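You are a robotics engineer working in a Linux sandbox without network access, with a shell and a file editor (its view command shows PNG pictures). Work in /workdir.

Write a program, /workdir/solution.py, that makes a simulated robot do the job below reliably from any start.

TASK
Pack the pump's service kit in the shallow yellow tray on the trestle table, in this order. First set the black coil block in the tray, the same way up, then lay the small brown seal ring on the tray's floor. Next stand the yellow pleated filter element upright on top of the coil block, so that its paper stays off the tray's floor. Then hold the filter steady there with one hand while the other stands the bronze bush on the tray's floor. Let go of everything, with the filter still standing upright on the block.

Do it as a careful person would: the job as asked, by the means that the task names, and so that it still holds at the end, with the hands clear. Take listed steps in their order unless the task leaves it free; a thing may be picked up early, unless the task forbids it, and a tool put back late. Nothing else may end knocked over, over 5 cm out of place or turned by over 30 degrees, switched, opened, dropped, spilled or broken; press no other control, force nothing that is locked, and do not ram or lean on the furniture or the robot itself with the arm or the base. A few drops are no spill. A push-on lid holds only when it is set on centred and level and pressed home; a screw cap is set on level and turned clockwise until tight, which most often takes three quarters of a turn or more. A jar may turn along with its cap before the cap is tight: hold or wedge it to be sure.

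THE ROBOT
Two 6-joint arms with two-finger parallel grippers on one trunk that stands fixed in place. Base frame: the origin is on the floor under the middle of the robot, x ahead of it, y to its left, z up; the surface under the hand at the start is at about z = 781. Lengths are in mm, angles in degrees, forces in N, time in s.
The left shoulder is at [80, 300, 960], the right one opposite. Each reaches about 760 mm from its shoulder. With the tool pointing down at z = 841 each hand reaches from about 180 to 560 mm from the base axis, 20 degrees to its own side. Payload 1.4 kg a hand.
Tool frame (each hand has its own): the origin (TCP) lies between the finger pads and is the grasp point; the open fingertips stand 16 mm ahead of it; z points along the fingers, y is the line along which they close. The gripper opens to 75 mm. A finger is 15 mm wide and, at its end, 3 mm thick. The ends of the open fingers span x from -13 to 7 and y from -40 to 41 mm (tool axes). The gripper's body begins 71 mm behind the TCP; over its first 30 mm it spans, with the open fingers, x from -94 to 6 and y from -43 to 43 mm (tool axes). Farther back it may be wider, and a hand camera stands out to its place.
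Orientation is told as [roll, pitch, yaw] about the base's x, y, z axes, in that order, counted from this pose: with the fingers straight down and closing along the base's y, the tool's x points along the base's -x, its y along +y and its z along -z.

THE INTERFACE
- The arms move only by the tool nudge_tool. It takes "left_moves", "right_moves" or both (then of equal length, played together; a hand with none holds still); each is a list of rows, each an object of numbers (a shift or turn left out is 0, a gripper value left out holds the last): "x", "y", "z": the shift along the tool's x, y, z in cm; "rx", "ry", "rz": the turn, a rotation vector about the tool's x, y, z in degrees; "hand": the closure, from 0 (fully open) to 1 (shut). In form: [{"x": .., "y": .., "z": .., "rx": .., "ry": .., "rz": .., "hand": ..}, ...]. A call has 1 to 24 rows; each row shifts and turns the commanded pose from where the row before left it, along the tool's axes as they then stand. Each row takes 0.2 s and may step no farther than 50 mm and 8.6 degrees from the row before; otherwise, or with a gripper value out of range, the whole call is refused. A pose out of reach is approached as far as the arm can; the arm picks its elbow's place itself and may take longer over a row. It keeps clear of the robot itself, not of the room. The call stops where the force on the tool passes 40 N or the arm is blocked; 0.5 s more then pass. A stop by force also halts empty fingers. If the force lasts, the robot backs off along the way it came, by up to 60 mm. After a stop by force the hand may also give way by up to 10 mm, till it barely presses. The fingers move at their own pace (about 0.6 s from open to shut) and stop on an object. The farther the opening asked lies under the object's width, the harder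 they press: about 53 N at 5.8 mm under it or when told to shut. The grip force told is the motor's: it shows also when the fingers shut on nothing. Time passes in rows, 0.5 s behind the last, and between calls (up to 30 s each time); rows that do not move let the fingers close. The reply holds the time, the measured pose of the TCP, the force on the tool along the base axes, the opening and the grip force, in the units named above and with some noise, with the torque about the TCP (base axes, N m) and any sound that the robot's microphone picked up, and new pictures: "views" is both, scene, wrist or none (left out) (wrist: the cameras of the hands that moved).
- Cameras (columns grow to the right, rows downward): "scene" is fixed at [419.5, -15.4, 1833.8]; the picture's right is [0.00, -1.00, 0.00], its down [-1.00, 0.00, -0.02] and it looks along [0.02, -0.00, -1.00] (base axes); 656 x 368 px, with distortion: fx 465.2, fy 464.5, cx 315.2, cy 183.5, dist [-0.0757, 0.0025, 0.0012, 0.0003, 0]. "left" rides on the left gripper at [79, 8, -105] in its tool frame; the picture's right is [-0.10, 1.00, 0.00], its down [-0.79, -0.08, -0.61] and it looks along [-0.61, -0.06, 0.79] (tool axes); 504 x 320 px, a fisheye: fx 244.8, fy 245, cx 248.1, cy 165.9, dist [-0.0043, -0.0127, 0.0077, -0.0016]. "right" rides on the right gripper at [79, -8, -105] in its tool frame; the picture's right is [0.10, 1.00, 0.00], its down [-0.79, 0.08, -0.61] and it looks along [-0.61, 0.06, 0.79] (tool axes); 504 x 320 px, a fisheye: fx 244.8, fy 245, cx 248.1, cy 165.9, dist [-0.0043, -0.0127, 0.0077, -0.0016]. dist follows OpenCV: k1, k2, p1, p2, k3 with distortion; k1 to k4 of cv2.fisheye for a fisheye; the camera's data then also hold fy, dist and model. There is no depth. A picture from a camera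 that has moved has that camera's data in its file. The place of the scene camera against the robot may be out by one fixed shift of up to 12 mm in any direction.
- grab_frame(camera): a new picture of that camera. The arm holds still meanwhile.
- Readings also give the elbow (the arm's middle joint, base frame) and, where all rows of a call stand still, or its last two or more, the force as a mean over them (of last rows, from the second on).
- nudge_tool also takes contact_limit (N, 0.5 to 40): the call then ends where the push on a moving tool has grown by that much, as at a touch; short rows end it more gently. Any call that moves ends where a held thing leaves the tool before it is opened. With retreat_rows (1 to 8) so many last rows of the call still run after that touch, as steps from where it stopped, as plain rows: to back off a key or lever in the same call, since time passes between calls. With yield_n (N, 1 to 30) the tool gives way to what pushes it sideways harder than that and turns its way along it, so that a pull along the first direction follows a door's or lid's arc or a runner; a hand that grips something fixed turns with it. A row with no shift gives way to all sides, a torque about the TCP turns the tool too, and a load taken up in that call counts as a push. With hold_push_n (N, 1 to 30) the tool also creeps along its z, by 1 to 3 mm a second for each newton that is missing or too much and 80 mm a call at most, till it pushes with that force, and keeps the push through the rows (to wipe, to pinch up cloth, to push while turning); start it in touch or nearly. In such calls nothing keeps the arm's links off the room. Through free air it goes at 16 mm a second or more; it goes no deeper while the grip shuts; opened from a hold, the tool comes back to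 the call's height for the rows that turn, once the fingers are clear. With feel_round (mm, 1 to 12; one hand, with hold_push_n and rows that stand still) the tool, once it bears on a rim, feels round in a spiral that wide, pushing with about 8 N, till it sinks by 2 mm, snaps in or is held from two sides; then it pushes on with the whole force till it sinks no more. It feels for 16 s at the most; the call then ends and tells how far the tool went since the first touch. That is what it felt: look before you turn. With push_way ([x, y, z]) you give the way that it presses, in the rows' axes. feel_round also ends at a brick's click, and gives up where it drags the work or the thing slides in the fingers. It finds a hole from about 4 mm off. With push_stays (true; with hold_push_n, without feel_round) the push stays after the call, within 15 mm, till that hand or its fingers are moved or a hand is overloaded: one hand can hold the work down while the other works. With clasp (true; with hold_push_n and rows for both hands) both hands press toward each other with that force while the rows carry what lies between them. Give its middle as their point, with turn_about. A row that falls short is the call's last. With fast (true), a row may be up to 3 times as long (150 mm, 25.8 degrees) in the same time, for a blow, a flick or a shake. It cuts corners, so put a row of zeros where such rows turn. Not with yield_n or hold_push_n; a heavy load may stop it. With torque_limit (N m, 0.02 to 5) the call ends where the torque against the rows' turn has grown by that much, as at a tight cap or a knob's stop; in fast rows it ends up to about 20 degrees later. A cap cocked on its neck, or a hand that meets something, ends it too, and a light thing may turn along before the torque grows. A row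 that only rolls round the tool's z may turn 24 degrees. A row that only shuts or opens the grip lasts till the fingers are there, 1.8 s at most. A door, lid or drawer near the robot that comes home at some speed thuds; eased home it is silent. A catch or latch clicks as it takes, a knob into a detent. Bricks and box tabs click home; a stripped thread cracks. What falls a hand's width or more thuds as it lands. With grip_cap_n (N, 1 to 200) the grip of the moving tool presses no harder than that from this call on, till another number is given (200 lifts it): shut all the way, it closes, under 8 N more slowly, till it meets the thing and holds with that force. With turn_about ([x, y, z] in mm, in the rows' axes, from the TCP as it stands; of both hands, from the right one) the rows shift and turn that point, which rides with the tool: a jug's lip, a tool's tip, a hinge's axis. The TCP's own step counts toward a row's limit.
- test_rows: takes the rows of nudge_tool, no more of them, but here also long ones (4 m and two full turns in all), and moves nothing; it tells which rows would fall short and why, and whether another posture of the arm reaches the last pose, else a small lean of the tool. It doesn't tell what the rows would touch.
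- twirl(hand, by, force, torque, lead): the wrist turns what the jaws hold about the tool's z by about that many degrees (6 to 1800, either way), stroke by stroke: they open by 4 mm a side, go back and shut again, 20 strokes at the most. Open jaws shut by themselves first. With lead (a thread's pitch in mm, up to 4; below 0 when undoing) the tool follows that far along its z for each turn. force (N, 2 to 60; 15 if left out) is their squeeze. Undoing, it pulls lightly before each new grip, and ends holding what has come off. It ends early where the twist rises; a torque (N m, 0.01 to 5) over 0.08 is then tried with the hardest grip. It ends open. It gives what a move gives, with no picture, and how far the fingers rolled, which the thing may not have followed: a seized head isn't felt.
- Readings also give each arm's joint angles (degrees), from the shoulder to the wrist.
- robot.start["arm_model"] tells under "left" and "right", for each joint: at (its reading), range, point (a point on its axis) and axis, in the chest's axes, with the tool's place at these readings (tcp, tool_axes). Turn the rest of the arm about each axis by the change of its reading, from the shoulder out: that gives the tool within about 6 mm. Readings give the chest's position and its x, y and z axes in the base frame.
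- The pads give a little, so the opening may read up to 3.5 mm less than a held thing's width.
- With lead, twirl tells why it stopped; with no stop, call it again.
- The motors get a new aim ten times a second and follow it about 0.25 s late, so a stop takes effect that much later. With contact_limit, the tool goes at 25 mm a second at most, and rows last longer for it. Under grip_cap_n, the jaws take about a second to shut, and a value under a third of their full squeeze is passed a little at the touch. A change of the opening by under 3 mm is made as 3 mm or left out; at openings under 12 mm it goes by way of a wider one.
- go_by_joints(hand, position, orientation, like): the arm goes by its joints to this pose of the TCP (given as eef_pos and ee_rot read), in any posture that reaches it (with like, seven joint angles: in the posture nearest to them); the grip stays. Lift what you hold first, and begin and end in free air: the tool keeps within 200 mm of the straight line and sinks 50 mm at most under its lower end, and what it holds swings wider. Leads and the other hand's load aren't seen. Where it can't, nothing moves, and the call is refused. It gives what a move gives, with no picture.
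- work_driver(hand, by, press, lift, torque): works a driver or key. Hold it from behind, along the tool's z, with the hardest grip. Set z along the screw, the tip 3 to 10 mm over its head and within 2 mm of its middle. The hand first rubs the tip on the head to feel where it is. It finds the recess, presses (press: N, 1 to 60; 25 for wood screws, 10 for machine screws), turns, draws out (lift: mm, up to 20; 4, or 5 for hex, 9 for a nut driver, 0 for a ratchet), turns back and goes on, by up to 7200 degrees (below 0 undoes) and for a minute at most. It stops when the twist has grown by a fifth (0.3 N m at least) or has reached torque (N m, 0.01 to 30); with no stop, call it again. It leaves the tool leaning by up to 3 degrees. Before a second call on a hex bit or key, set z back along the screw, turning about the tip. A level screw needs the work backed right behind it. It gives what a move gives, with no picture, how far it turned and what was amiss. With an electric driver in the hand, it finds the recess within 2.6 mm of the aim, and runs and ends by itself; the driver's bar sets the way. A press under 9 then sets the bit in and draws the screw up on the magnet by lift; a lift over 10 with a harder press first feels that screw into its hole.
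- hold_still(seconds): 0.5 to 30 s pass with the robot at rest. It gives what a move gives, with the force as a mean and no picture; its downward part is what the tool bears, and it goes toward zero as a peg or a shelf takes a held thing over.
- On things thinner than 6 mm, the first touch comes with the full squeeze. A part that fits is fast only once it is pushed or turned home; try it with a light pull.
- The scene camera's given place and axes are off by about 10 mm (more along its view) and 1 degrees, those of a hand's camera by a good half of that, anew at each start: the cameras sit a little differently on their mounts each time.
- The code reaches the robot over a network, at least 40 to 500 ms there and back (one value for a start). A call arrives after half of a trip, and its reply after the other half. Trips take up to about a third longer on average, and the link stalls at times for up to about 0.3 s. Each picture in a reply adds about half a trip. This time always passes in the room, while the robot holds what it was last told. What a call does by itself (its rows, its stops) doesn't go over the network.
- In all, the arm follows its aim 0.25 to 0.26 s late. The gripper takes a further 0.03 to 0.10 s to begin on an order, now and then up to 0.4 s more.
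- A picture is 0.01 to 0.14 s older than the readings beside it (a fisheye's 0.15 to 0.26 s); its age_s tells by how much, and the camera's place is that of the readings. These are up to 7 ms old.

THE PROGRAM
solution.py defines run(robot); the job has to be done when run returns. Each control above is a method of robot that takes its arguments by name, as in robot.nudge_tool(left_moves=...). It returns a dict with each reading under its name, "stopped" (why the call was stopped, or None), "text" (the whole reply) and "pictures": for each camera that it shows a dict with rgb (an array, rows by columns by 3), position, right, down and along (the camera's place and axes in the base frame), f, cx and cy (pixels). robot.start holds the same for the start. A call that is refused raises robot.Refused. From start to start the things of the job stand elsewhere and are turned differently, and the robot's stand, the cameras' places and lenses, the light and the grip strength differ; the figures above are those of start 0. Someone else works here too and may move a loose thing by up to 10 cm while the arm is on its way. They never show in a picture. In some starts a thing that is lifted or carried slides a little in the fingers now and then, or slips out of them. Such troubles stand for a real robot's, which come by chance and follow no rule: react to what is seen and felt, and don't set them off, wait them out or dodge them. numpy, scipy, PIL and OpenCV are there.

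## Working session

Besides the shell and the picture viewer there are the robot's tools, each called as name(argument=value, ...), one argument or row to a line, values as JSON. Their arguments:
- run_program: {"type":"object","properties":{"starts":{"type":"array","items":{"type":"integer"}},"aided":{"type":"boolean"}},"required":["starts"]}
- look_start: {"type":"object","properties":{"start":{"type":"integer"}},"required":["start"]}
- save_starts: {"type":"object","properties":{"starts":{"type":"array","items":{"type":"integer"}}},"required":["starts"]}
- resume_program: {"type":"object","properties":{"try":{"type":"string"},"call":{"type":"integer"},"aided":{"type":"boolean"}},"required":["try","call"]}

Start 0 reads:
time: 0.0
left_eef_pos: [394.6, 299.6, 889.5]
left_ee_rot: [0.4, 0.7, -0.6]
left_force: [-0.9, 0.0, 0.2]
left_ft_torque: [0.03, 0.0, -0.02]
left_opening: 75.0
left_finger_force: 0.1
left_joint angles: [0.3, 26.6, 0.0, 92.6, 61.5, 90.4, -0.3]
left_elbow: [198.1, 298.8, 1195.8]
right_eef_pos: [397.1, -300.2, 884.3]
right_ee_rot: [-0.3, 0.0, 0.4]
right_force: [0.2, -0.5, -0.3]
right_ft_torque: [-0.04, 0.0, 0.04]
right_opening: 75.0
right_finger_force: 0.0
right_joint angles: [0.1, 26.8, 0.0, 93.3, 59.9, 90.3, -0.3]
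right_elbow: [199.1, -300.0, 1196.0]
chest position: [-0.1, -0.0, 960.0]
chest axes: [[1.0, 0.0, 0.0], [0.0, 1.0, 0.0], [0.0, 0.0, 1.0]]
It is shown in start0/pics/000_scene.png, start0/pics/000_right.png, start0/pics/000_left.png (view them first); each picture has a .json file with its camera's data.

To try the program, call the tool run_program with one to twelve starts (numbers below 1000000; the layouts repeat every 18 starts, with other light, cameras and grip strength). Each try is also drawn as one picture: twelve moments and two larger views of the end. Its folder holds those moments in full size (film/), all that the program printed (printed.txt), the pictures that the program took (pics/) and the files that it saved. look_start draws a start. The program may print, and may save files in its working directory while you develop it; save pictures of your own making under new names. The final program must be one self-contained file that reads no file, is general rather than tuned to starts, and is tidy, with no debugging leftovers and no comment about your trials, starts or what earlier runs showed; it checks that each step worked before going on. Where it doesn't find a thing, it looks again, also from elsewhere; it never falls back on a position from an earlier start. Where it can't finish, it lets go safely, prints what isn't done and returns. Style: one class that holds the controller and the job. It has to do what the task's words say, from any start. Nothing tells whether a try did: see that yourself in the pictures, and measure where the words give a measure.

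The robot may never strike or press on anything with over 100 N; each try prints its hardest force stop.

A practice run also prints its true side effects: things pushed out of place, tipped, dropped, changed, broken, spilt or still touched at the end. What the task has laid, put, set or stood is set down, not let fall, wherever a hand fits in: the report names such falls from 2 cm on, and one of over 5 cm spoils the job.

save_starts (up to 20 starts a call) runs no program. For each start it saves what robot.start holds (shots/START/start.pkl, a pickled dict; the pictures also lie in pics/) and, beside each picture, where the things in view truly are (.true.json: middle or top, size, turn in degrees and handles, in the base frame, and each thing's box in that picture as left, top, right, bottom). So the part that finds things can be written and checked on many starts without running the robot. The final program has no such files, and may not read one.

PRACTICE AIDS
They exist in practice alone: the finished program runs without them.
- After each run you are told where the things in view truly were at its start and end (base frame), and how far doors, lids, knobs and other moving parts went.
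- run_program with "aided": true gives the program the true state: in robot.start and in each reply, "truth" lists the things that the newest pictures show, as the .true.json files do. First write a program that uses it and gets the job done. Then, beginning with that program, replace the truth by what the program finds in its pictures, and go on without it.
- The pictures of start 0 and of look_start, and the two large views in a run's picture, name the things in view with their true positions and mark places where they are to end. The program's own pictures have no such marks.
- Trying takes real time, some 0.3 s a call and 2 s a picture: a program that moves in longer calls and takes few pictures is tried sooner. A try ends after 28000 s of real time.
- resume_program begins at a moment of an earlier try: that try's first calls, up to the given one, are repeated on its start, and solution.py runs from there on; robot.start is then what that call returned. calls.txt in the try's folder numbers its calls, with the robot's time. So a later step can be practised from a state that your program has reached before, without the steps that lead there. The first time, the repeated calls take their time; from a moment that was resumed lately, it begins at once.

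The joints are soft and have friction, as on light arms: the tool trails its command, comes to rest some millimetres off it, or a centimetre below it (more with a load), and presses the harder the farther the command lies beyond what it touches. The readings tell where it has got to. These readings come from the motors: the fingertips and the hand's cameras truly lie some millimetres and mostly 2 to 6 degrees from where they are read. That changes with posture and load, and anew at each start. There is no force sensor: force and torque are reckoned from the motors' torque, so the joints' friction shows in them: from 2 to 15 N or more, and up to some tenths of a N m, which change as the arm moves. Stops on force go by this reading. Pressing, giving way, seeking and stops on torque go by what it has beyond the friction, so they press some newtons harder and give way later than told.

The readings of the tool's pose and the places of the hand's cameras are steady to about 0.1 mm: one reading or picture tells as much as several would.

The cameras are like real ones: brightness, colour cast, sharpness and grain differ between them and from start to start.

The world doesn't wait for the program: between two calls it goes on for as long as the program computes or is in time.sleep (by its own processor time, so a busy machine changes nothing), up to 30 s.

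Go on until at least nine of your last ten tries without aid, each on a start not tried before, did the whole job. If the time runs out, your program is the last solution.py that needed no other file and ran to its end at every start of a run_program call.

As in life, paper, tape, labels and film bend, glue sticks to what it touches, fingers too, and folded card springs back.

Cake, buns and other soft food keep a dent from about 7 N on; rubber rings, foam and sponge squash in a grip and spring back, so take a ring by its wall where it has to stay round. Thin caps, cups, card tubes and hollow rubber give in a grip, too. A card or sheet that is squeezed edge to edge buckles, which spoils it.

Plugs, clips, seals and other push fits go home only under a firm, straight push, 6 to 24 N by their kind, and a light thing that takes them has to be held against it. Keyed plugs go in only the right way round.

```bash
cd /workdir; ls -laR . | head -50; cat start0/pics/*.json; nproc; python3 -c "import cv2, scipy, numpy; print(cv2.__version__, scipy.__version__, numpy.__version__)"; pip list 2>/dev/null
```

```text
.:
total 16
drwxr-xr-x  4 agent agent 4096 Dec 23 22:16 .
drwxr-xr-x 22 root  root  4096 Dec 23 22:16 ..
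drwxr-xr-x  2 agent agent 4096 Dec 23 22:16 pics
drwxr-xr-x  3 agent agent 4096 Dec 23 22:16 start0

./pics:
total 8
drwxr-xr-x 2 agent agent 4096 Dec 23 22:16 .
drwxr-xr-x 4 agent agent 4096 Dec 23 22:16 ..

./start0:
total 12
drwxr-xr-x 3 agent agent 4096 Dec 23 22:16 .
drwxr-xr-x 4 agent agent 4096 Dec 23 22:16 ..
drwxr-xr-x 2 agent agent 4096 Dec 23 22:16 pics

./start0/pics:
total 760
drwxr-xr-x 2 agent agent   4096 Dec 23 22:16 .
drwxr-xr-x 3 agent agent   4096 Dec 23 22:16 ..
-rw-r--r-- 1 agent agent    274 Jan  1  1970 000_left.json
-rw-r--r-- 1 agent agent 194200 Jan  1  1970 000_left.png
-rw-r--r-- 1 agent agent    273 Jan  1  1970 000_right.json
-rw-r--r-- 1 agent agent 245969 Jan  1  1970 000_right.png
-rw-r--r-- 1 agent agent    267 Jan  1  1970 000_scene.json
-rw-r--r-- 1 agent agent 310312 Jan  1  1970 000_scene.png
{"position": [316.8, 307.8, 995.0], "right": [0.1075, 0.9942, 0.0039], "down": [0.7933, -0.0881, 0.6024], "along": [0.5993, -0.0616, -0.7982], "f": 244.8, "cx": 248.1, "cy": 165.9, "fy": 245.0, "dist": [-0.0043, -0.0127, 0.0077, -0.0016], "model": "fisheye", "age_s": 0.221}{"position": [317.7, -308.4, 989.4], "right": [-0.104, 0.9945, -0.0067], "down": [0.7871, 0.0864, 0.6107], "along": [0.608, 0.0582, -0.7919], "f": 244.8, "cx": 248.1, "cy": 165.9, "fy": 245.0, "dist": [-0.0043, -0.0127, 0.0077, -0.0016], "model": "fisheye", "age_s": 0.222}{"position": [419.5, -15.4, 1833.8], "right": [0.0, -1.0, 0.0017], "down": [-0.9997, 0.0, -0.0231], "along": [0.0231, -0.0017, -0.9997], "f": 465.2, "cx": 315.2, "cy": 183.5, "fy": 464.5, "dist": [-0.0757, 0.0025, 0.0012, 0.0003, 0], "model": "radial", "age_s": 0.03}2
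4.12.0 1.16.1 2.3.5
```

View /workdir/start0/pics/000_scene.png

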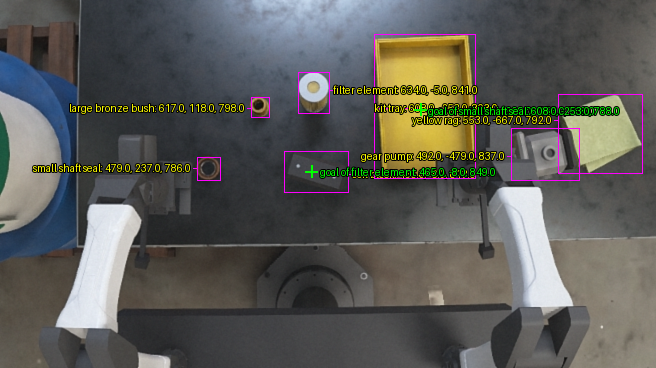

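View /workdir/start0/pics/000_left.png

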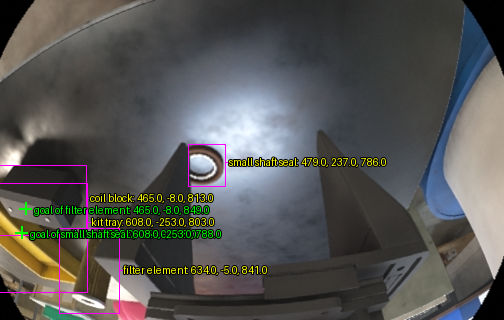

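View /workdir/start0/pics/000_right.png

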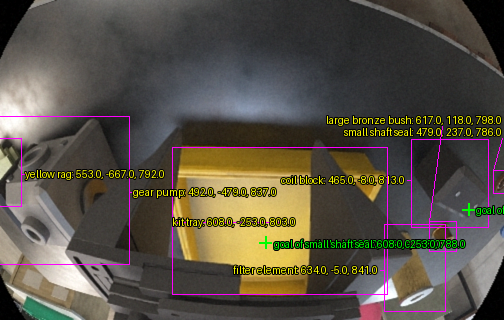

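save_starts(
  starts=[0,1,2,3,4,5,6,7,8,9,10,11,12,13,14,15,16,17],
)

```text
shots/0: start.pkl, pics/000_scene.true.json, pics/000_right.true.json, pics/000_left.true.json
shots/1: start.pkl, pics/000_scene.true.json, pics/000_right.true.json, pics/000_left.true.json
shots/2: start.pkl, pics/000_scene.true.json, pics/000_right.true.json, pics/000_left.true.json
shots/3: start.pkl, pics/000_scene.true.json, pics/000_right.true.json, pics/000_left.true.json
shots/4: start.pkl, pics/000_scene.true.json, pics/000_right.true.json, pics/000_left.true.json
shots/5: start.pkl, pics/000_scene.true.json, pics/000_right.true.json, pics/000_left.true.json
shots/6: start.pkl, pics/000_scene.true.json, pics/000_right.true.json, pics/000_left.true.json
shots/7: start.pkl, pics/000_scene.true.json, pics/000_right.true.json, pics/000_left.true.json
shots/8: start.pkl, pics/000_scene.true.json, pics/000_right.true.json, pics/000_left.true.json
shots/9: start.pkl, pics/000_scene.true.json, pics/000_right.true.json, pics/000_left.true.json
shots/10: start.pkl, pics/000_scene.true.json, pics/000_right.true.json, pics/000_left.true.json
shots/11: start.pkl, pics/000_scene.true.json, pics/000_right.true.json, pics/000_left.true.json
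shots/12: start.pkl, pics/000_scene.true.json, pics/000_right.true.json, pics/000_left.true.json
shots/13: start.pkl, pics/000_scene.true.json, pics/000_right.true.json, pics/000_left.true.json
shots/14: start.pkl, pics/000_scene.true.json, pics/000_right.true.json, pics/000_left.true.json
shots/15: start.pkl, pics/000_scene.true.json, pics/000_right.true.json, pics/000_left.true.json
shots/16: start.pkl, pics/000_scene.true.json, pics/000_right.true.json, pics/000_left.true.json
shots/17: start.pkl, pics/000_scene.true.json, pics/000_right.true.json, pics/000_left.true.json
```

```bash
cd /workdir; ls -R shots/0; python3 -c "
import json
print(json.dumps(json.load(open('shots/0/pics/000_scene.true.json')),indent=None))
import pickle
s=pickle.load(open('shots/0/start.pkl','rb'))
for k,v in s.items():
    if k=='pictures':
        for c,p in v.items():
            print(c,{a:(b if a!='rgb' else b.shape) for a,b in p.items()})
    else: print(k,':',v)
"
```

```text
shots/0:
pics
start.pkl

shots/0/pics:
000_left.json
000_left.png
000_left.true.json
000_right.json
000_right.png
000_right.true.json
000_scene.json
000_scene.png
000_scene.true.json
{"time_s": 0.0, "things": [{"name": "coil block", "centre": [465.0, -8.0, 813.0], "size": [130.0, 60.0, 65.0], "yaw": 72.0, "tilt": 0, "foot_top_z": [781.0, 846.0], "box": [284, 151, 348, 192]}, {"name": "kit tray", "centre": [608.0, -253.0, 803.0], "size": [300.0, 200.0, 45.0], "yaw": 2.0, "tilt": 0, "foot_top_z": [781.0, 826.0], "box": [374, 34, 475, 178]}, {"name": "small shaft seal", "centre": [479.0, 237.0, 786.0], "size": [52.0, 52.0, 10.0], "yaw": -46.0, "tilt": 0, "foot_top_z": [781.0, 791.0], "box": [197, 157, 220, 180]}, {"name": "filter element", "centre": [634.0, -5.0, 841.0], "size": [62.0, 62.0, 120.0], "yaw": -74.0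, "tilt": 0, "foot_top_z": [781.0, 901.0], "box": [298, 72, 329, 113]}, {"name": "large bronze bush", "centre": [617.0, 118.0, 798.0], "size": [44.0, 44.0, 34.0], "yaw": -155.0, "tilt": 0, "foot_top_z": [781.0, 815.0], "box": [251, 97, 269, 117]}, {"name": "gear pump", "centre": [492.0, -479.0, 837.0], "size": [166.0, 110.0, 112.0], "yaw": -80.0, "tilt": 0, "foot_top_z": [781.0, 893.0], "box": [511, 128, 579, 180]}, {"name": "yellow rag", "centre": [553.0, -667.0, 792.0], "corners": [[637.0, -715.0, 786.0], [594.0, -573.0, 789.0], [457.0, -637.0, 791.0], [519.0, -757.0, 808.0]], "top_z": 816.0, "own_corners": [[471.0, -615.0, 784.0], [470.0, -627.0, 789.0], [457.0, -637.0, 791.0], [475.0, -613.0, 801.0]], "lies_open": 0.28, "box": [558, 94, 642, 173]}]}
stopped : None
text : time: 0.0
left_eef_pos: [394.6, 299.6, 889.5]
left_ee_rot: [0.4, 0.7, -0.6]
left_force: [-0.9, 0.0, 0.2]
left_ft_torque: [0.03, 0.0, -0.02]
left_opening: 75.0
left_finger_force: 0.1
left_joint angles: [0.3, 26.6, 0.0, 92.6, 61.5, 90.4, -0.3]
left_elbow: [198.1, 298.8, 1195.8]
right_eef_pos: [397.1, -300.2, 884.3]
right_ee_rot: [-0.3, 0.0, 0.4]
right_force: [0.2, -0.5, -0.3]
right_ft_torque: [-0.04, 0.0, 0.04]
right_opening: 75.0
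right_finger_force: 0.0
right_joint angles: [0.1, 26.8, 0.0, 93.3, 59.9, 90.3, -0.3]
right_elbow: [199.1, -300.0, 1196.0]
chest position: [-0.1, -0.0, 960.0]
chest axes: [[1.0, 0.0, 0.0], [0.0, 1.0, 0.0], [0.0, 0.0, 1.0]]
time : 0.0
left_eef_pos : [394.6, 299.6, 889.5]
left_ee_rot : [0.4, 0.7, -0.6]
left_force : [-0.9, 0.0, 0.2]
left_ft_torque : [0.03, 0.0, -0.02]
left_opening : 75.0
left_finger_force : 0.1
left_joint angles : [0.3, 26.6, 0.0, 92.6, 61.5, 90.4, -0.3]
left_elbow : [198.1, 298.8, 1195.8]
right_eef_pos : [397.1, -300.2, 884.3]
right_ee_rot : [-0.3, 0.0, 0.4]
right_force : [0.2, -0.5, -0.3]
right_ft_torque : [-0.04, 0.0, 0.04]
right_opening : 75.0
right_finger_force : 0.0
right_joint angles : [0.1, 26.8, 0.0, 93.3, 59.9, 90.3, -0.3]
right_elbow : [199.1, -300.0, 1196.0]
chest position : [-0.1, -0.0, 960.0]
chest axes : [[1.0, 0.0, 0.0], [0.0, 1.0, 0.0], [0.0, 0.0, 1.0]]
scene {'position': array([ 419.5,  -15.4, 1833.8]), 'right': array([ 0.    , -1.    ,  0.0017]), 'down': array([-0.9997,  0.    , -0.0231]), 'along': array([ 0.0231, -0.0017, -0.9997]), 'f': 465.2, 'cx': 315.2, 'cy': 183.5, 'fy': 464.5, 'dist': array([-0.0757,  0.0025,  0.0012,  0.0003,  0.    ]), 'model': 'radial', 'age_s': 0.03, 'rgb': (368, 656, 3)}
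right {'position': array([ 317.7, -308.4,  989.4]), 'right': array([-0.104 ,  0.9945, -0.0067]), 'down': array([0.7871, 0.0864, 0.6107]), 'along': array([ 0.608 ,  0.0582, -0.7919]), 'f': 244.8, 'cx': 248.1, 'cy': 165.9, 'fy': 245.0, 'dist': array([-0.0043, -0.0127,  0.0077, -0.0016]), 'model': 'fisheye', 'age_s': 0.222, 'rgb': (320, 504, 3)}
left {'position': array([316.8, 307.8, 995. ]), 'right': array([0.1075, 0.9942, 0.0039]), 'down': array([ 0.7933, -0.0881,  0.6024]), 'along': array([ 0.5993, -0.0616, -0.7982]), 'f': 244.8, 'cx': 248.1, 'cy': 165.9, 'fy': 245.0, 'dist': array([-0.0043, -0.0127,  0.0077, -0.0016]), 'model': 'fisheye', 'age_s': 0.221, 'rgb': (320, 504, 3)}
arm_model : {'left': {'at': [0.27, 26.57, 0.0, 92.59, 61.49, 90.38, -0.3], 'range': [[-148.0, 173.0], [-88.0, 118.0], [0.0, 0.0], [2.0, 175.0], [-88.0, 88.0], [2.0, 178.0], [-118.0, 118.0]], 'point': [[60.0, 300.0, -40.9], [80.0, 299.9, 0.0], [80.0, 299.9, 0.0], [198.1, 299.3, 236.1], [441.3, 298.2, 169.2], [479.9, 298.0, 94.7], [440.0, 298.5, 59.9]], 'axis': [[0.0, 0.0, -1.0], [0.0047, 1.0, 0.0], [0.0, 0.0, 0.0], [0.0047, 1.0, 0.0], [0.0047, 1.0, 0.0], [0.9999, -0.0047, -0.0114], [0.0113, -0.0067, 0.9999]], 'slides': [False, False, False, False, False, False, False], 'tcp': [394.5, 299.8, -70.6], 'tool_axes': [[-0.9999, 0.0099, 0.0114], [0.01, 0.9999, 0.0066], [-0.0113, 0.0067, -0.9999]]}, 'right': {'at': [0.13, 26.82, 0.0, 93.31, 59.89, 90.3, -0.26], 'range': [[-148.0, 173.0], [-88.0, 118.0], [0.0, 0.0], [2.0, 175.0], [-88.0, 88.0], [2.0, 178.0], [-118.0, 118.0]], 'point': [[60.0, -300.0, -40.9], [80.0, -299.9, 0.0], [80.0, -299.9, 0.0], [199.1, -299.7, 235.6], [441.1, -299.1, 164.5], [480.6, -299.1, 90.5], [441.1, -299.3, 55.2]], 'axis': [[0.0, 0.0, 1.0], [-0.0022, 1.0, 0.0], [0.0, 0.0, 0.0], [-0.0022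, 1.0, 0.0], [-0.0022, 1.0, 0.0], [-1.0, -0.0022, 0.0003], [-0.0003, -0.0052, -1.0]], 'slides': [False, False, False, False, False, False, False], 'tcp': [397.1, -300.3, -75.8], 'tool_axes': [[-1.0, -0.0068, 0.0003], [-0.0068, 1.0, -0.0052], [-0.0003, -0.0052, -1.0]]}}
```

```bash
cd /workdir; python3 -c "
import json,pickle
for i in range(18):
    t=json.load(open(f'shots/{i}/pics/000_scene.true.json'))
    s=pickle.load(open(f'shots/{i}/start.pkl','rb'))
    p=s['pictures']['scene']
    print('---',i, s['left_eef_pos'], s['right_eef_pos'], s['chest position'], p['position'], p['f'], p['rgb'].shape)
    for th in t['things']:
        print('   ',th['name'],th['centre'],th.get('size'),th.get('yaw'),th.get('tilt'),th.get('foot_top_z'))
"
python3 -c "
from PIL import Image
import pickle
for k in range(3):
    W=Image.new('RGB',(656*2,368*3))
    for j in range(6):
        s=pickle.load(open(f'/workdir/shots/{k*6+j}/start.pkl','rb'))
        W.paste(Image.fromarray(s['pictures']['scene']['rgb']),((j%2)*656,(j//2)*368))
    W.save(f'/workdir/m{k}.png')
"
```

```text
--- 0 [394.6, 299.6, 889.5] [397.1, -300.2, 884.3] [-0.1, -0.0, 960.0] [ 419.5  -15.4 1833.8] 465.2 (368, 656, 3)
    coil block [465.0, -8.0, 813.0] [130.0, 60.0, 65.0] 72.0 0 [781.0, 846.0]
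    kit tray [608.0, -253.0, 803.0] [300.0, 200.0, 45.0] 2.0 0 [781.0, 826.0]
    small shaft seal [479.0, 237.0, 786.0] [52.0, 52.0, 10.0] -46.0 0 [781.0, 791.0]
    filter element [634.0, -5.0, 841.0] [62.0, 62.0, 120.0] -74.0 0 [781.0, 901.0]
    large bronze bush [617.0, 118.0, 798.0] [44.0, 44.0, 34.0] -155.0 0 [781.0, 815.0]
    gear pump [492.0, -479.0, 837.0] [166.0, 110.0, 112.0] -80.0 0 [781.0, 893.0]
    yellow rag [553.0, -667.0, 792.0] None None None None
--- 1 [397.6, 298.2, 885.3] [397.5, -299.7, 884.3] [-0.1, -0.1, 960.0] [ 104.7   36.  2154.6] 488.7 (368, 656, 3)
    coil block [491.0, 28.0, 813.0] [130.0, 60.0, 65.0] -24.0 0 [781.0, 846.0]
    kit tray [554.0, -190.0, 803.0] [300.0, 200.0, 45.0] 14.0 0 [781.0, 826.0]
    small shaft seal [357.0, 92.0, 786.0] [52.0, 52.0, 10.0] -143.0 0 [781.0, 791.0]
    filter element [629.0, 12.0, 841.0] [62.0, 62.0, 120.0] -17.0 0 [781.0, 901.0]
    large bronze bush [629.0, 204.0, 798.0] [44.0, 44.0, 34.0] 118.0 0 [781.0, 815.0]
    gear pump [492.0, -429.0, 837.0] [166.0, 110.0, 112.0] -80.0 0 [781.0, 893.0]
    yellow rag [553.0, -617.0, 792.0] None None None None
--- 2 [398.2, 301.3, 885.1] [394.4, -300.2, 884.6] [-0.0, 0.0, 960.0] [ 245.3  112.  1747.1] 446.9 (368, 656, 3)
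    coil block [368.0, 21.0, 813.0] [130.0, 60.0, 65.0] -95.0 0 [781.0, 846.0]
    kit tray [417.0, -252.0, 803.0] [300.0, 200.0, 45.0] 0.0 0 [781.0, 826.0]
    small shaft seal [488.0, 124.0, 786.0] [52.0, 52.0, 10.0] -17.0 0 [781.0, 791.0]
    filter element [537.0, 24.0, 841.0] [62.0, 62.0, 120.0] 170.0 0 [781.0, 901.0]
    large bronze bush [669.0, 107.0, 798.0] [44.0, 44.0, 34.0] -128.0 0 [781.0, 815.0]
    gear pump [492.0, -479.0, 837.0] [166.0, 110.0, 112.0] -80.0 0 [781.0, 893.0]
    yellow rag [553.0, -667.0, 792.0] None None None None
--- 3 [397.9, 301.2, 885.1] [396.2, -299.5, 884.1] [-0.2, 0.1, 960.0] [ 527.8  -47.  1770.3] 408.6 (368, 656, 3)
    coil block [424.0, 92.0, 813.0] [130.0, 60.0, 65.0] -47.0 0 [781.0, 846.0]
    kit tray [504.0, -148.0, 803.0] [300.0, 200.0, 45.0] 179.0 0 [781.0, 826.0]
    small shaft seal [615.0, 296.0, 786.0] [52.0, 52.0, 10.0] 94.0 0 [781.0, 791.0]
    filter element [577.0, 87.0, 841.0] [62.0, 62.0, 120.0] 165.0 0 [781.0, 901.0]
    large bronze bush [762.0, 222.0, 798.0] [44.0, 44.0, 34.0] 13.0 0 [781.0, 815.0]
    gear pump [542.0, -379.0, 837.0] [166.0, 110.0, 112.0] -80.0 0 [781.0, 893.0]
    yellow rag [603.0, -567.0, 792.0] None None None None
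--- 4 [397.8, 300.4, 885.9] [397.1, -300.6, 885.4] [-0.2, 0.1, 959.9] [ 261.5 -118.9 1733.5] 379.9 (368, 656, 3)
    coil block [415.0, 100.0, 813.0] [130.0, 60.0, 65.0] -153.0 0 [781.0, 846.0]
    kit tray [470.0, -112.0, 803.0] [300.0, 200.0, 45.0] 9.0 0 [781.0, 826.0]
    small shaft seal [446.0, 238.0, 786.0] [52.0, 52.0, 10.0] -56.0 0 [781.0, 791.0]
    filter element [648.0, 89.0, 841.0] [62.0, 62.0, 120.0] -64.0 0 [781.0, 901.0]
    large bronze bush [685.0, 241.0, 798.0] [44.0, 44.0, 34.0] -58.0 0 [781.0, 815.0]
    gear pump [492.0, -379.0, 837.0] [166.0, 110.0, 112.0] -80.0 0 [781.0, 893.0]
    yellow rag [553.0, -567.0, 792.0] None None None None
--- 5 [398.3, 301.5, 884.9] [305.5, -300.1, 884.5] [0.0, -0.0, 959.8] [ 623.1  -36.3 1770.4] 350.9 (368, 656, 3)
    coil block [413.0, 99.0, 813.0] [130.0, 60.0, 65.0] -99.0 0 [781.0, 846.0]
    kit tray [534.0, -151.0, 803.0] [300.0, 200.0, 45.0] 179.0 0 [781.0, 826.0]
    small shaft seal [362.0, 250.0, 786.0] [52.0, 52.0, 10.0] -86.0 0 [781.0, 791.0]
    filter element [583.0, 174.0, 841.0] [62.0, 62.0, 120.0] 42.0 0 [781.0, 901.0]
    large bronze bush [493.0, 298.0, 798.0] [44.0, 44.0, 34.0] -60.0 0 [781.0, 815.0]
    gear pump [442.0, -379.0, 837.0] [166.0, 110.0, 112.0] -80.0 0 [781.0, 893.0]
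    yellow rag [503.0, -567.0, 792.0] None None None None
--- 6 [398.4, 299.1, 885.1] [394.5, -299.7, 884.6] [0.2, 0.0, 960.1] [ 164.5   73.1 1712.9] 367.2 (368, 656, 3)
    coil block [454.0, 3.0, 813.0] [130.0, 60.0, 65.0] -177.0 0 [781.0, 846.0]
    kit tray [449.0, -171.0, 803.0] [300.0, 200.0, 45.0] -171.0 0 [781.0, 826.0]
    small shaft seal [422.0, 249.0, 786.0] [52.0, 52.0, 10.0] -11.0 0 [781.0, 791.0]
    filter element [723.0, 29.0, 841.0] [62.0, 62.0, 120.0] -84.0 0 [781.0, 901.0]
    large bronze bush [565.0, 130.0, 798.0] [44.0, 44.0, 34.0] 9.0 0 [781.0, 815.0]
    gear pump [492.0, -429.0, 837.0] [166.0, 110.0, 112.0] -80.0 0 [781.0, 893.0]
    yellow rag [553.0, -617.0, 792.0] None None None None
--- 7 [397.6, 299.9, 885.5] [397.5, -299.3, 884.2] [0.1, 0.0, 960.1] [ 289.7 -106.1 1750.2] 466.8 (368, 656, 3)
    coil block [367.0, 82.0, 813.0] [130.0, 60.0, 65.0] 15.0 0 [781.0, 846.0]
    kit tray [500.0, -160.0, 803.0] [300.0, 200.0, 45.0] 0.0 0 [781.0, 826.0]
    small shaft seal [489.0, 228.0, 786.0] [52.0, 52.0, 10.0] 10.0 0 [781.0, 791.0]
    filter element [495.0, 0.0, 841.0] [62.0, 62.0, 120.0] -34.0 0 [781.0, 901.0]
    large bronze bush [677.0, 49.0, 798.0] [44.0, 44.0, 34.0] 14.0 0 [781.0, 815.0]
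    gear pump [492.0, -429.0, 837.0] [166.0, 110.0, 112.0] -80.0 0 [781.0, 893.0]
    yellow rag [553.0, -617.0, 792.0] None None None None
--- 8 [398.1, 300.6, 885.7] [397.5, -299.8, 884.6] [-0.1, 0.0, 960.1] [ 672.1 -165.6 1726.7] 346.2 (368, 656, 3)
    coil block [456.0, 29.0, 813.0] [130.0, 60.0, 65.0] -100.0 0 [781.0, 846.0]
    kit tray [493.0, -198.0, 803.0] [300.0, 200.0, 45.0] -5.0 0 [781.0, 826.0]
    small shaft seal [438.0, 205.0, 786.0] [52.0, 52.0, 10.0] 178.0 0 [781.0, 791.0]
    filter element [753.0, -90.0, 841.0] [62.0, 62.0, 120.0] -102.0 0 [781.0, 901.0]
    large bronze bush [717.0, 191.0, 798.0] [44.0, 44.0, 34.0] 100.0 0 [781.0, 815.0]
    gear pump [542.0, -479.0, 837.0] [166.0, 110.0, 112.0] -80.0 0 [781.0, 893.0]
    yellow rag [603.0, -667.0, 792.0] None None None None
--- 9 [393.5, 302.7, 891.6] [396.4, -302.6, 884.0] [0.0, -0.0, 959.9] [ 267.5 -170.9 1713.6] 433.3 (368, 656, 3)
    coil block [539.0, 132.0, 813.0] [130.0, 60.0, 65.0] 145.0 0 [781.0, 846.0]
    kit tray [481.0, -163.0, 803.0] [300.0, 200.0, 45.0] 1.0 0 [781.0, 826.0]
    small shaft seal [372.0, 176.0, 786.0] [52.0, 52.0, 10.0] 82.0 0 [781.0, 791.0]
    filter element [702.0, 16.0, 841.0] [62.0, 62.0, 120.0] 49.0 0 [781.0, 901.0]
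    large bronze bush [559.0, -17.0, 798.0] [44.0, 44.0, 34.0] -107.0 0 [781.0, 815.0]
    gear pump [492.0, -429.0, 837.0] [166.0, 110.0, 112.0] -80.0 0 [781.0, 893.0]
    yellow rag [553.0, -617.0, 792.0] None None None None
--- 10 [394.2, 299.8, 886.2] [305.5, -300.2, 884.0] [-0.1, 0.0, 959.9] [ 527.5 -221.6 1731.4] 430.1 (368, 656, 3)
    coil block [435.0, 84.0, 813.0] [130.0, 60.0, 65.0] 174.0 0 [781.0, 846.0]
    kit tray [450.0, -110.0, 803.0] [300.0, 200.0, 45.0] 0.0 0 [781.0, 826.0]
    small shaft seal [293.0, 129.0, 786.0] [52.0, 52.0, 10.0] -22.0 0 [781.0, 791.0]
    filter element [666.0, 55.0, 841.0] [62.0, 62.0, 120.0] 63.0 0 [781.0, 901.0]
    large bronze bush [640.0, 238.0, 798.0] [44.0, 44.0, 34.0] 60.0 0 [781.0, 815.0]
    gear pump [442.0, -379.0, 837.0] [166.0, 110.0, 112.0] -80.0 0 [781.0, 893.0]
    yellow rag [503.0, -567.0, 792.0] None None None None
--- 11 [397.8, 299.7, 886.4] [399.2, -300.9, 885.8] [-0.1, 0.1, 960.1] [ 538.5 -124.8 1768.5] 391.2 (368, 656, 3)
    coil block [456.0, 97.0, 813.0] [130.0, 60.0, 65.0] 77.0 0 [781.0, 846.0]
    kit tray [573.0, -113.0, 803.0] [300.0, 200.0, 45.0] 179.0 0 [781.0, 826.0]
    small shaft seal [355.0, 216.0, 786.0] [52.0, 52.0, 10.0] -146.0 0 [781.0, 791.0]
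    filter element [634.0, 150.0, 841.0] [62.0, 62.0, 120.0] 136.0 0 [781.0, 901.0]
    large bronze bush [589.0, 250.0, 798.0] [44.0, 44.0, 34.0] 162.0 0 [781.0, 815.0]
    gear pump [492.0, -379.0, 837.0] [166.0, 110.0, 112.0] -80.0 0 [781.0, 893.0]
    yellow rag [553.0, -567.0, 792.0] None None None None
--- 12 [393.2, 300.0, 889.7] [397.2, -300.1, 884.7] [0.1, 0.1, 960.0] [ 270.2 -264.4 1773.3] 488.7 (368, 656, 3)
    coil block [375.0, 126.0, 813.0] [130.0, 60.0, 65.0] -158.0 0 [781.0, 846.0]
    kit tray [545.0, -157.0, 803.0] [300.0, 200.0, 45.0] -25.0 0 [781.0, 826.0]
    small shaft seal [508.0, 184.0, 786.0] [52.0, 52.0, 10.0] 156.0 0 [781.0, 791.0]
    filter element [705.0, 75.0, 841.0] [62.0, 62.0, 120.0] 166.0 0 [781.0, 901.0]
    large bronze bush [575.0, 54.0, 798.0] [44.0, 44.0, 34.0] -78.0 0 [781.0, 815.0]
    gear pump [492.0, -429.0, 837.0] [166.0, 110.0, 112.0] -80.0 0 [781.0, 893.0]
    yellow rag [553.0, -617.0, 792.0] None None None None
--- 13 [397.2, 300.7, 885.0] [397.3, -299.3, 884.5] [0.1, -0.1, 959.9] [ 454.8 -251.9 1710.8] 390.9 (368, 656, 3)
    coil block [437.0, 28.0, 813.0] [130.0, 60.0, 65.0] 175.0 0 [781.0, 846.0]
    kit tray [506.0, -149.0, 803.0] [300.0, 200.0, 45.0] 6.0 0 [781.0, 826.0]
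    small shaft seal [534.0, 289.0, 786.0] [52.0, 52.0, 10.0] 174.0 0 [781.0, 791.0]
    filter element [687.0, 47.0, 841.0] [62.0, 62.0, 120.0] 51.0 0 [781.0, 901.0]
    large bronze bush [544.0, 172.0, 798.0] [44.0, 44.0, 34.0] 41.0 0 [781.0, 815.0]
    gear pump [542.0, -379.0, 837.0] [166.0, 110.0, 112.0] -80.0 0 [781.0, 893.0]
    yellow rag [603.0, -567.0, 792.0] None None None None
--- 14 [397.1, 302.0, 885.6] [398.6, -299.2, 884.6] [0.1, -0.0, 959.9] [ 300.8   99.8 1757.4] 356.9 (368, 656, 3)
    coil block [355.0, 72.0, 813.0] [130.0, 60.0, 65.0] 159.0 0 [781.0, 846.0]
    kit tray [450.0, -164.0, 803.0] [300.0, 200.0, 45.0] -178.0 0 [781.0, 826.0]
    small shaft seal [346.0, 235.0, 786.0] [52.0, 52.0, 10.0] 47.0 0 [781.0, 791.0]
    filter element [657.0, 86.0, 841.0] [62.0, 62.0, 120.0] 25.0 0 [781.0, 901.0]
    large bronze bush [614.0, -19.0, 798.0] [44.0, 44.0, 34.0] -77.0 0 [781.0, 815.0]
    gear pump [492.0, -429.0, 837.0] [166.0, 110.0, 112.0] -80.0 0 [781.0, 893.0]
    yellow rag [553.0, -617.0, 792.0] None None None None
--- 15 [399.2, 303.2, 884.9] [399.8, -302.4, 884.8] [0.2, -0.0, 960.0] [ 3.2080e+02 -1.6000e+00  1.7512e+03] 446.2 (368, 656, 3)
    coil block [459.0, 23.0, 813.0] [130.0, 60.0, 65.0] 26.0 0 [781.0, 846.0]
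    kit tray [436.0, -215.0, 803.0] [300.0, 200.0, 45.0] -176.0 0 [781.0, 826.0]
    small shaft seal [488.0, 138.0, 786.0] [52.0, 52.0, 10.0] -178.0 0 [781.0, 791.0]
    filter element [649.0, -2.0, 841.0] [62.0, 62.0, 120.0] 86.0 0 [781.0, 901.0]
    large bronze bush [586.0, 90.0, 798.0] [44.0, 44.0, 34.0] -158.0 0 [781.0, 815.0]
    gear pump [492.0, -479.0, 837.0] [166.0, 110.0, 112.0] -80.0 0 [781.0, 893.0]
    yellow rag [553.0, -667.0, 792.0] None None None None
--- 16 [398.1, 299.9, 885.3] [303.2, -298.3, 884.6] [-0.1, 0.1, 960.0] [  86.4   39.  1725.3] 408.4 (368, 656, 3)
    coil block [297.0, 130.0, 813.0] [130.0, 60.0, 65.0] -131.0 0 [781.0, 846.0]
    kit tray [374.0, -142.0, 803.0] [300.0, 200.0, 45.0] -179.0 0 [781.0, 826.0]
    small shaft seal [480.0, 290.0, 786.0] [52.0, 52.0, 10.0] 147.0 0 [781.0, 791.0]
    filter element [506.0, 182.0, 841.0] [62.0, 62.0, 120.0] -84.0 0 [781.0, 901.0]
    large bronze bush [577.0, 185.0, 798.0] [44.0, 44.0, 34.0] 93.0 0 [781.0, 815.0]
    gear pump [442.0, -379.0, 837.0] [166.0, 110.0, 112.0] -80.0 0 [781.0, 893.0]
    yellow rag [503.0, -567.0, 792.0] None None None None
--- 17 [394.0, 300.2, 892.1] [397.2, -301.0, 884.5] [0.1, -0.1, 960.0] [ 608.7  -79.8 1779.8] 347.2 (368, 656, 3)
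    coil block [439.0, -16.0, 813.0] [130.0, 60.0, 65.0] -58.0 0 [781.0, 846.0]
    kit tray [510.0, -220.0, 803.0] [300.0, 200.0, 45.0] 178.0 0 [781.0, 826.0]
    small shaft seal [383.0, 179.0, 786.0] [52.0, 52.0, 10.0] -16.0 0 [781.0, 791.0]
    filter element [559.0, 66.0, 841.0] [62.0, 62.0, 120.0] -129.0 0 [781.0, 901.0]
    large bronze bush [692.0, 142.0, 798.0] [44.0, 44.0, 34.0] -63.0 0 [781.0, 815.0]
    gear pump [492.0, -429.0, 837.0] [166.0, 110.0, 112.0] -80.0 0 [781.0, 893.0]
    yellow rag [553.0, -617.0, 792.0] None None None None
```

View /workdir/m0.png

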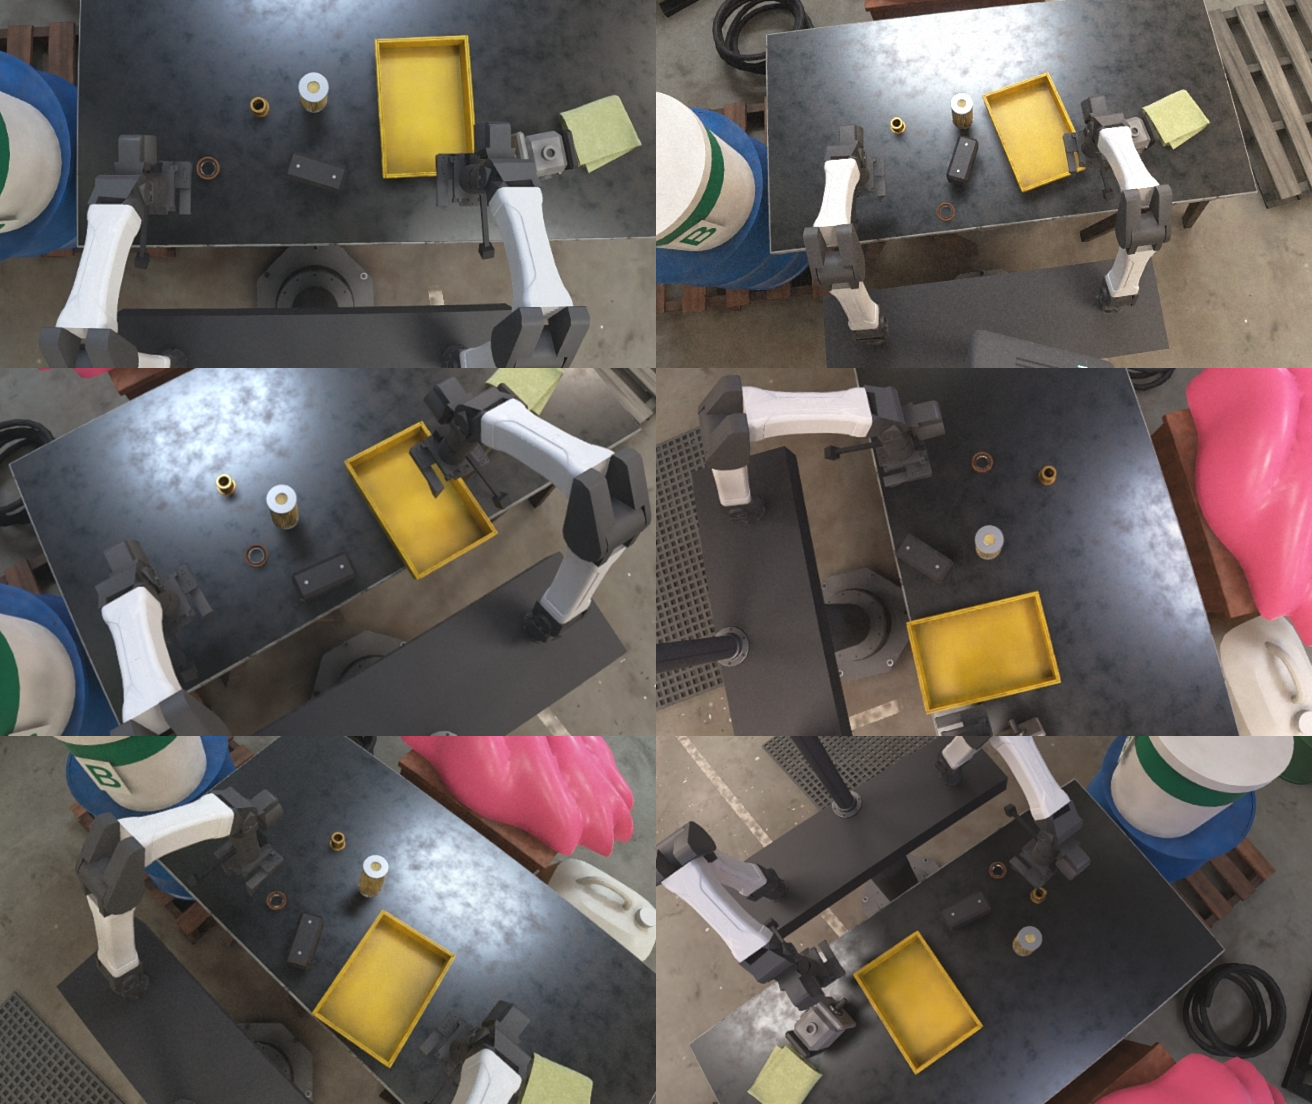

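View /workdir/m1.png

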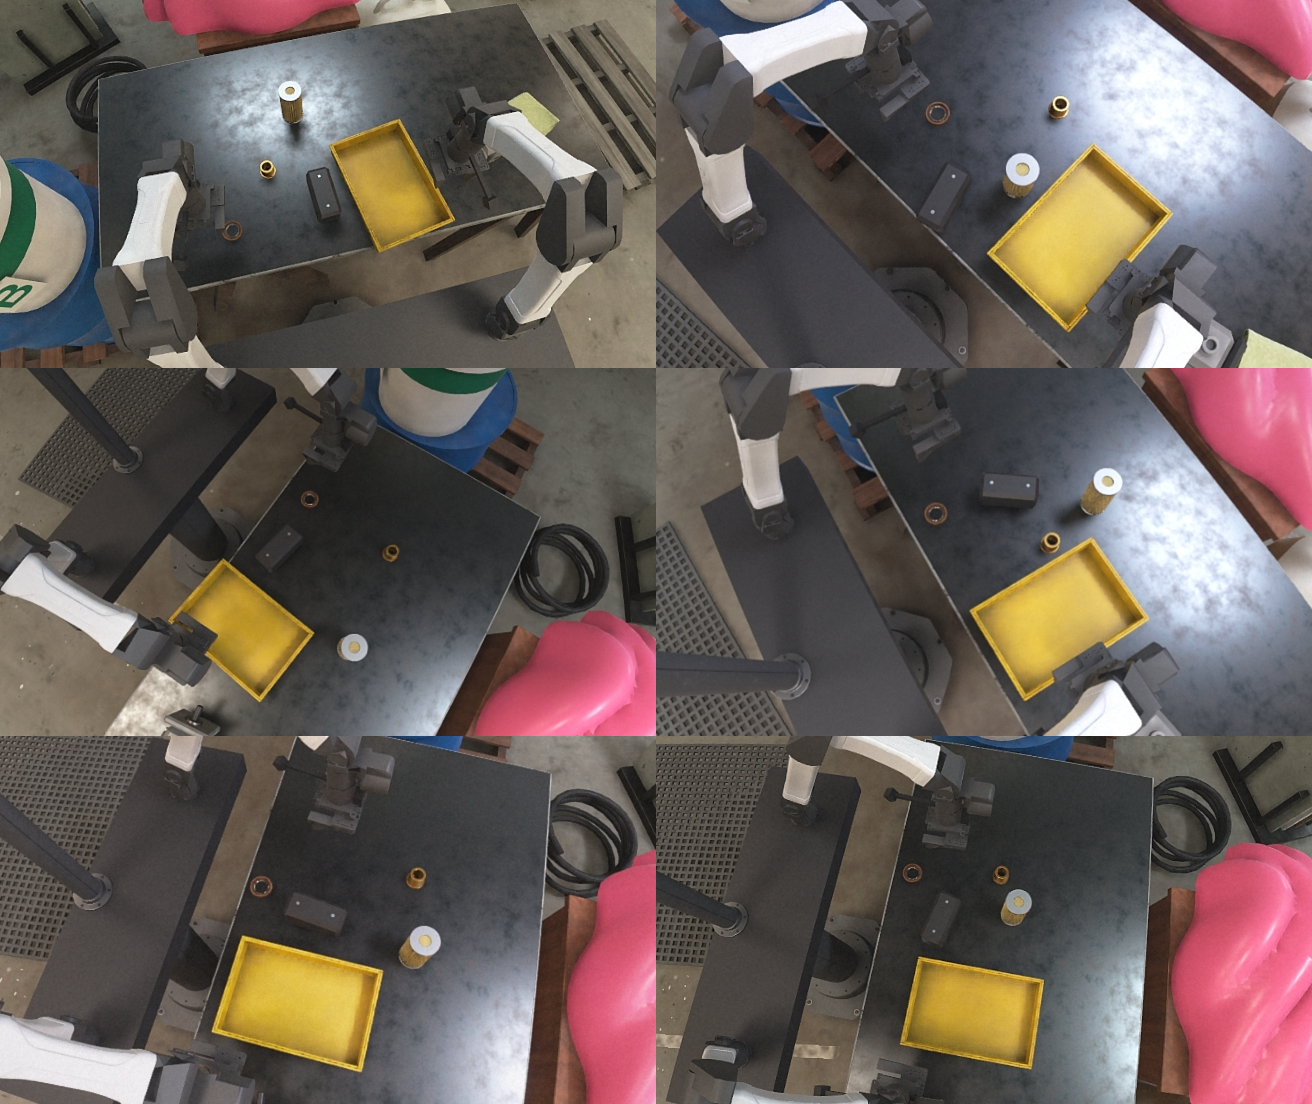

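View /workdir/m2.png

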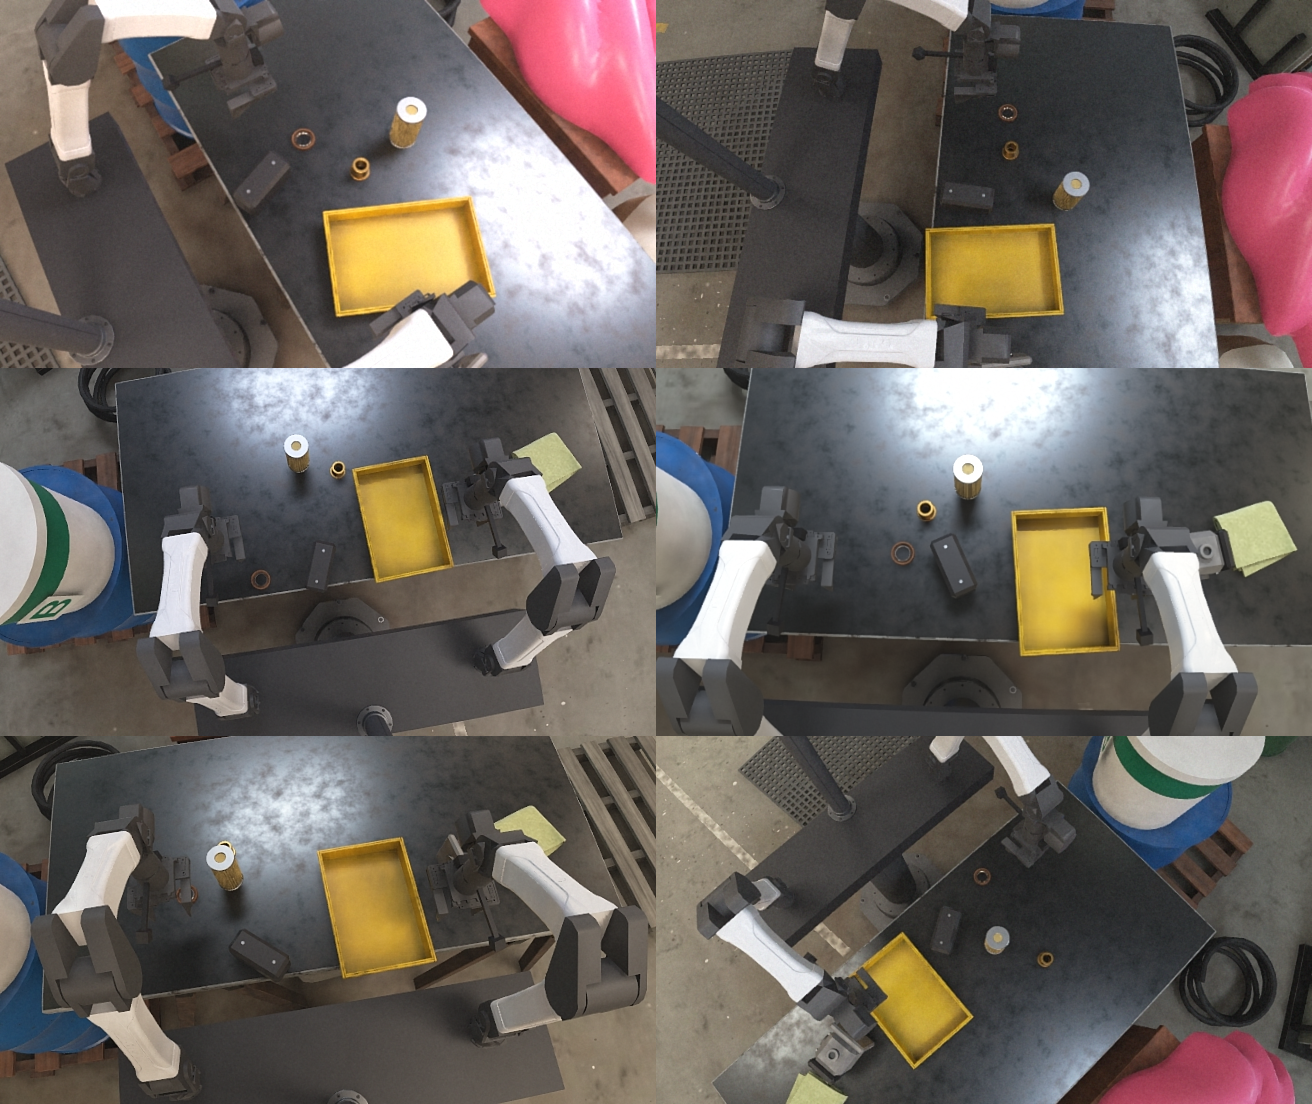

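```bash
cd /workdir; python3 -c "
from PIL import Image
import pickle,json
names=['coil block','small shaft seal','filter element','large bronze bush']
W=Image.new('RGB',(9*170,8*170))
for i in range(18):
    s=pickle.load(open(f'shots/{i}/start.pkl','rb'))
    t=json.load(open(f'shots/{i}/pics/000_scene.true.json'))
    im=Image.fromarray(s['pictures']['scene']['rgb'])
    for th in t['things']:
        if th['name'] in names:
            k=names.index(th['name'])
            b=th['box']; cx=(b[0]+b[2])/2; cy=(b[1]+b[3])/2; r=max(b[2]-b[0],b[3]-b[1])/2+6
            W.paste(im.crop((int(cx-r),int(cy-r),int(cx+r),int(cy+r))).resize((170,170),Image.BICUBIC),((i%9)*170,(k*2+i//9)*170))
W.save('m0.png')
W=Image.new('RGB',(504*3,320*4))
for j,i in enumerate([0,3,5,7,11,16]):
    s=pickle.load(open(f'shots/{i}/start.pkl','rb'))
    W.paste(Image.fromarray(s['pictures']['left']['rgb']),((j%3)*504,(j//3)*640))
    W.paste(Image.fromarray(s['pictures']['right']['rgb']),((j%3)*504,(j//3)*640+320))
W.save('m1.png')
"
```

```text
(no output)
```

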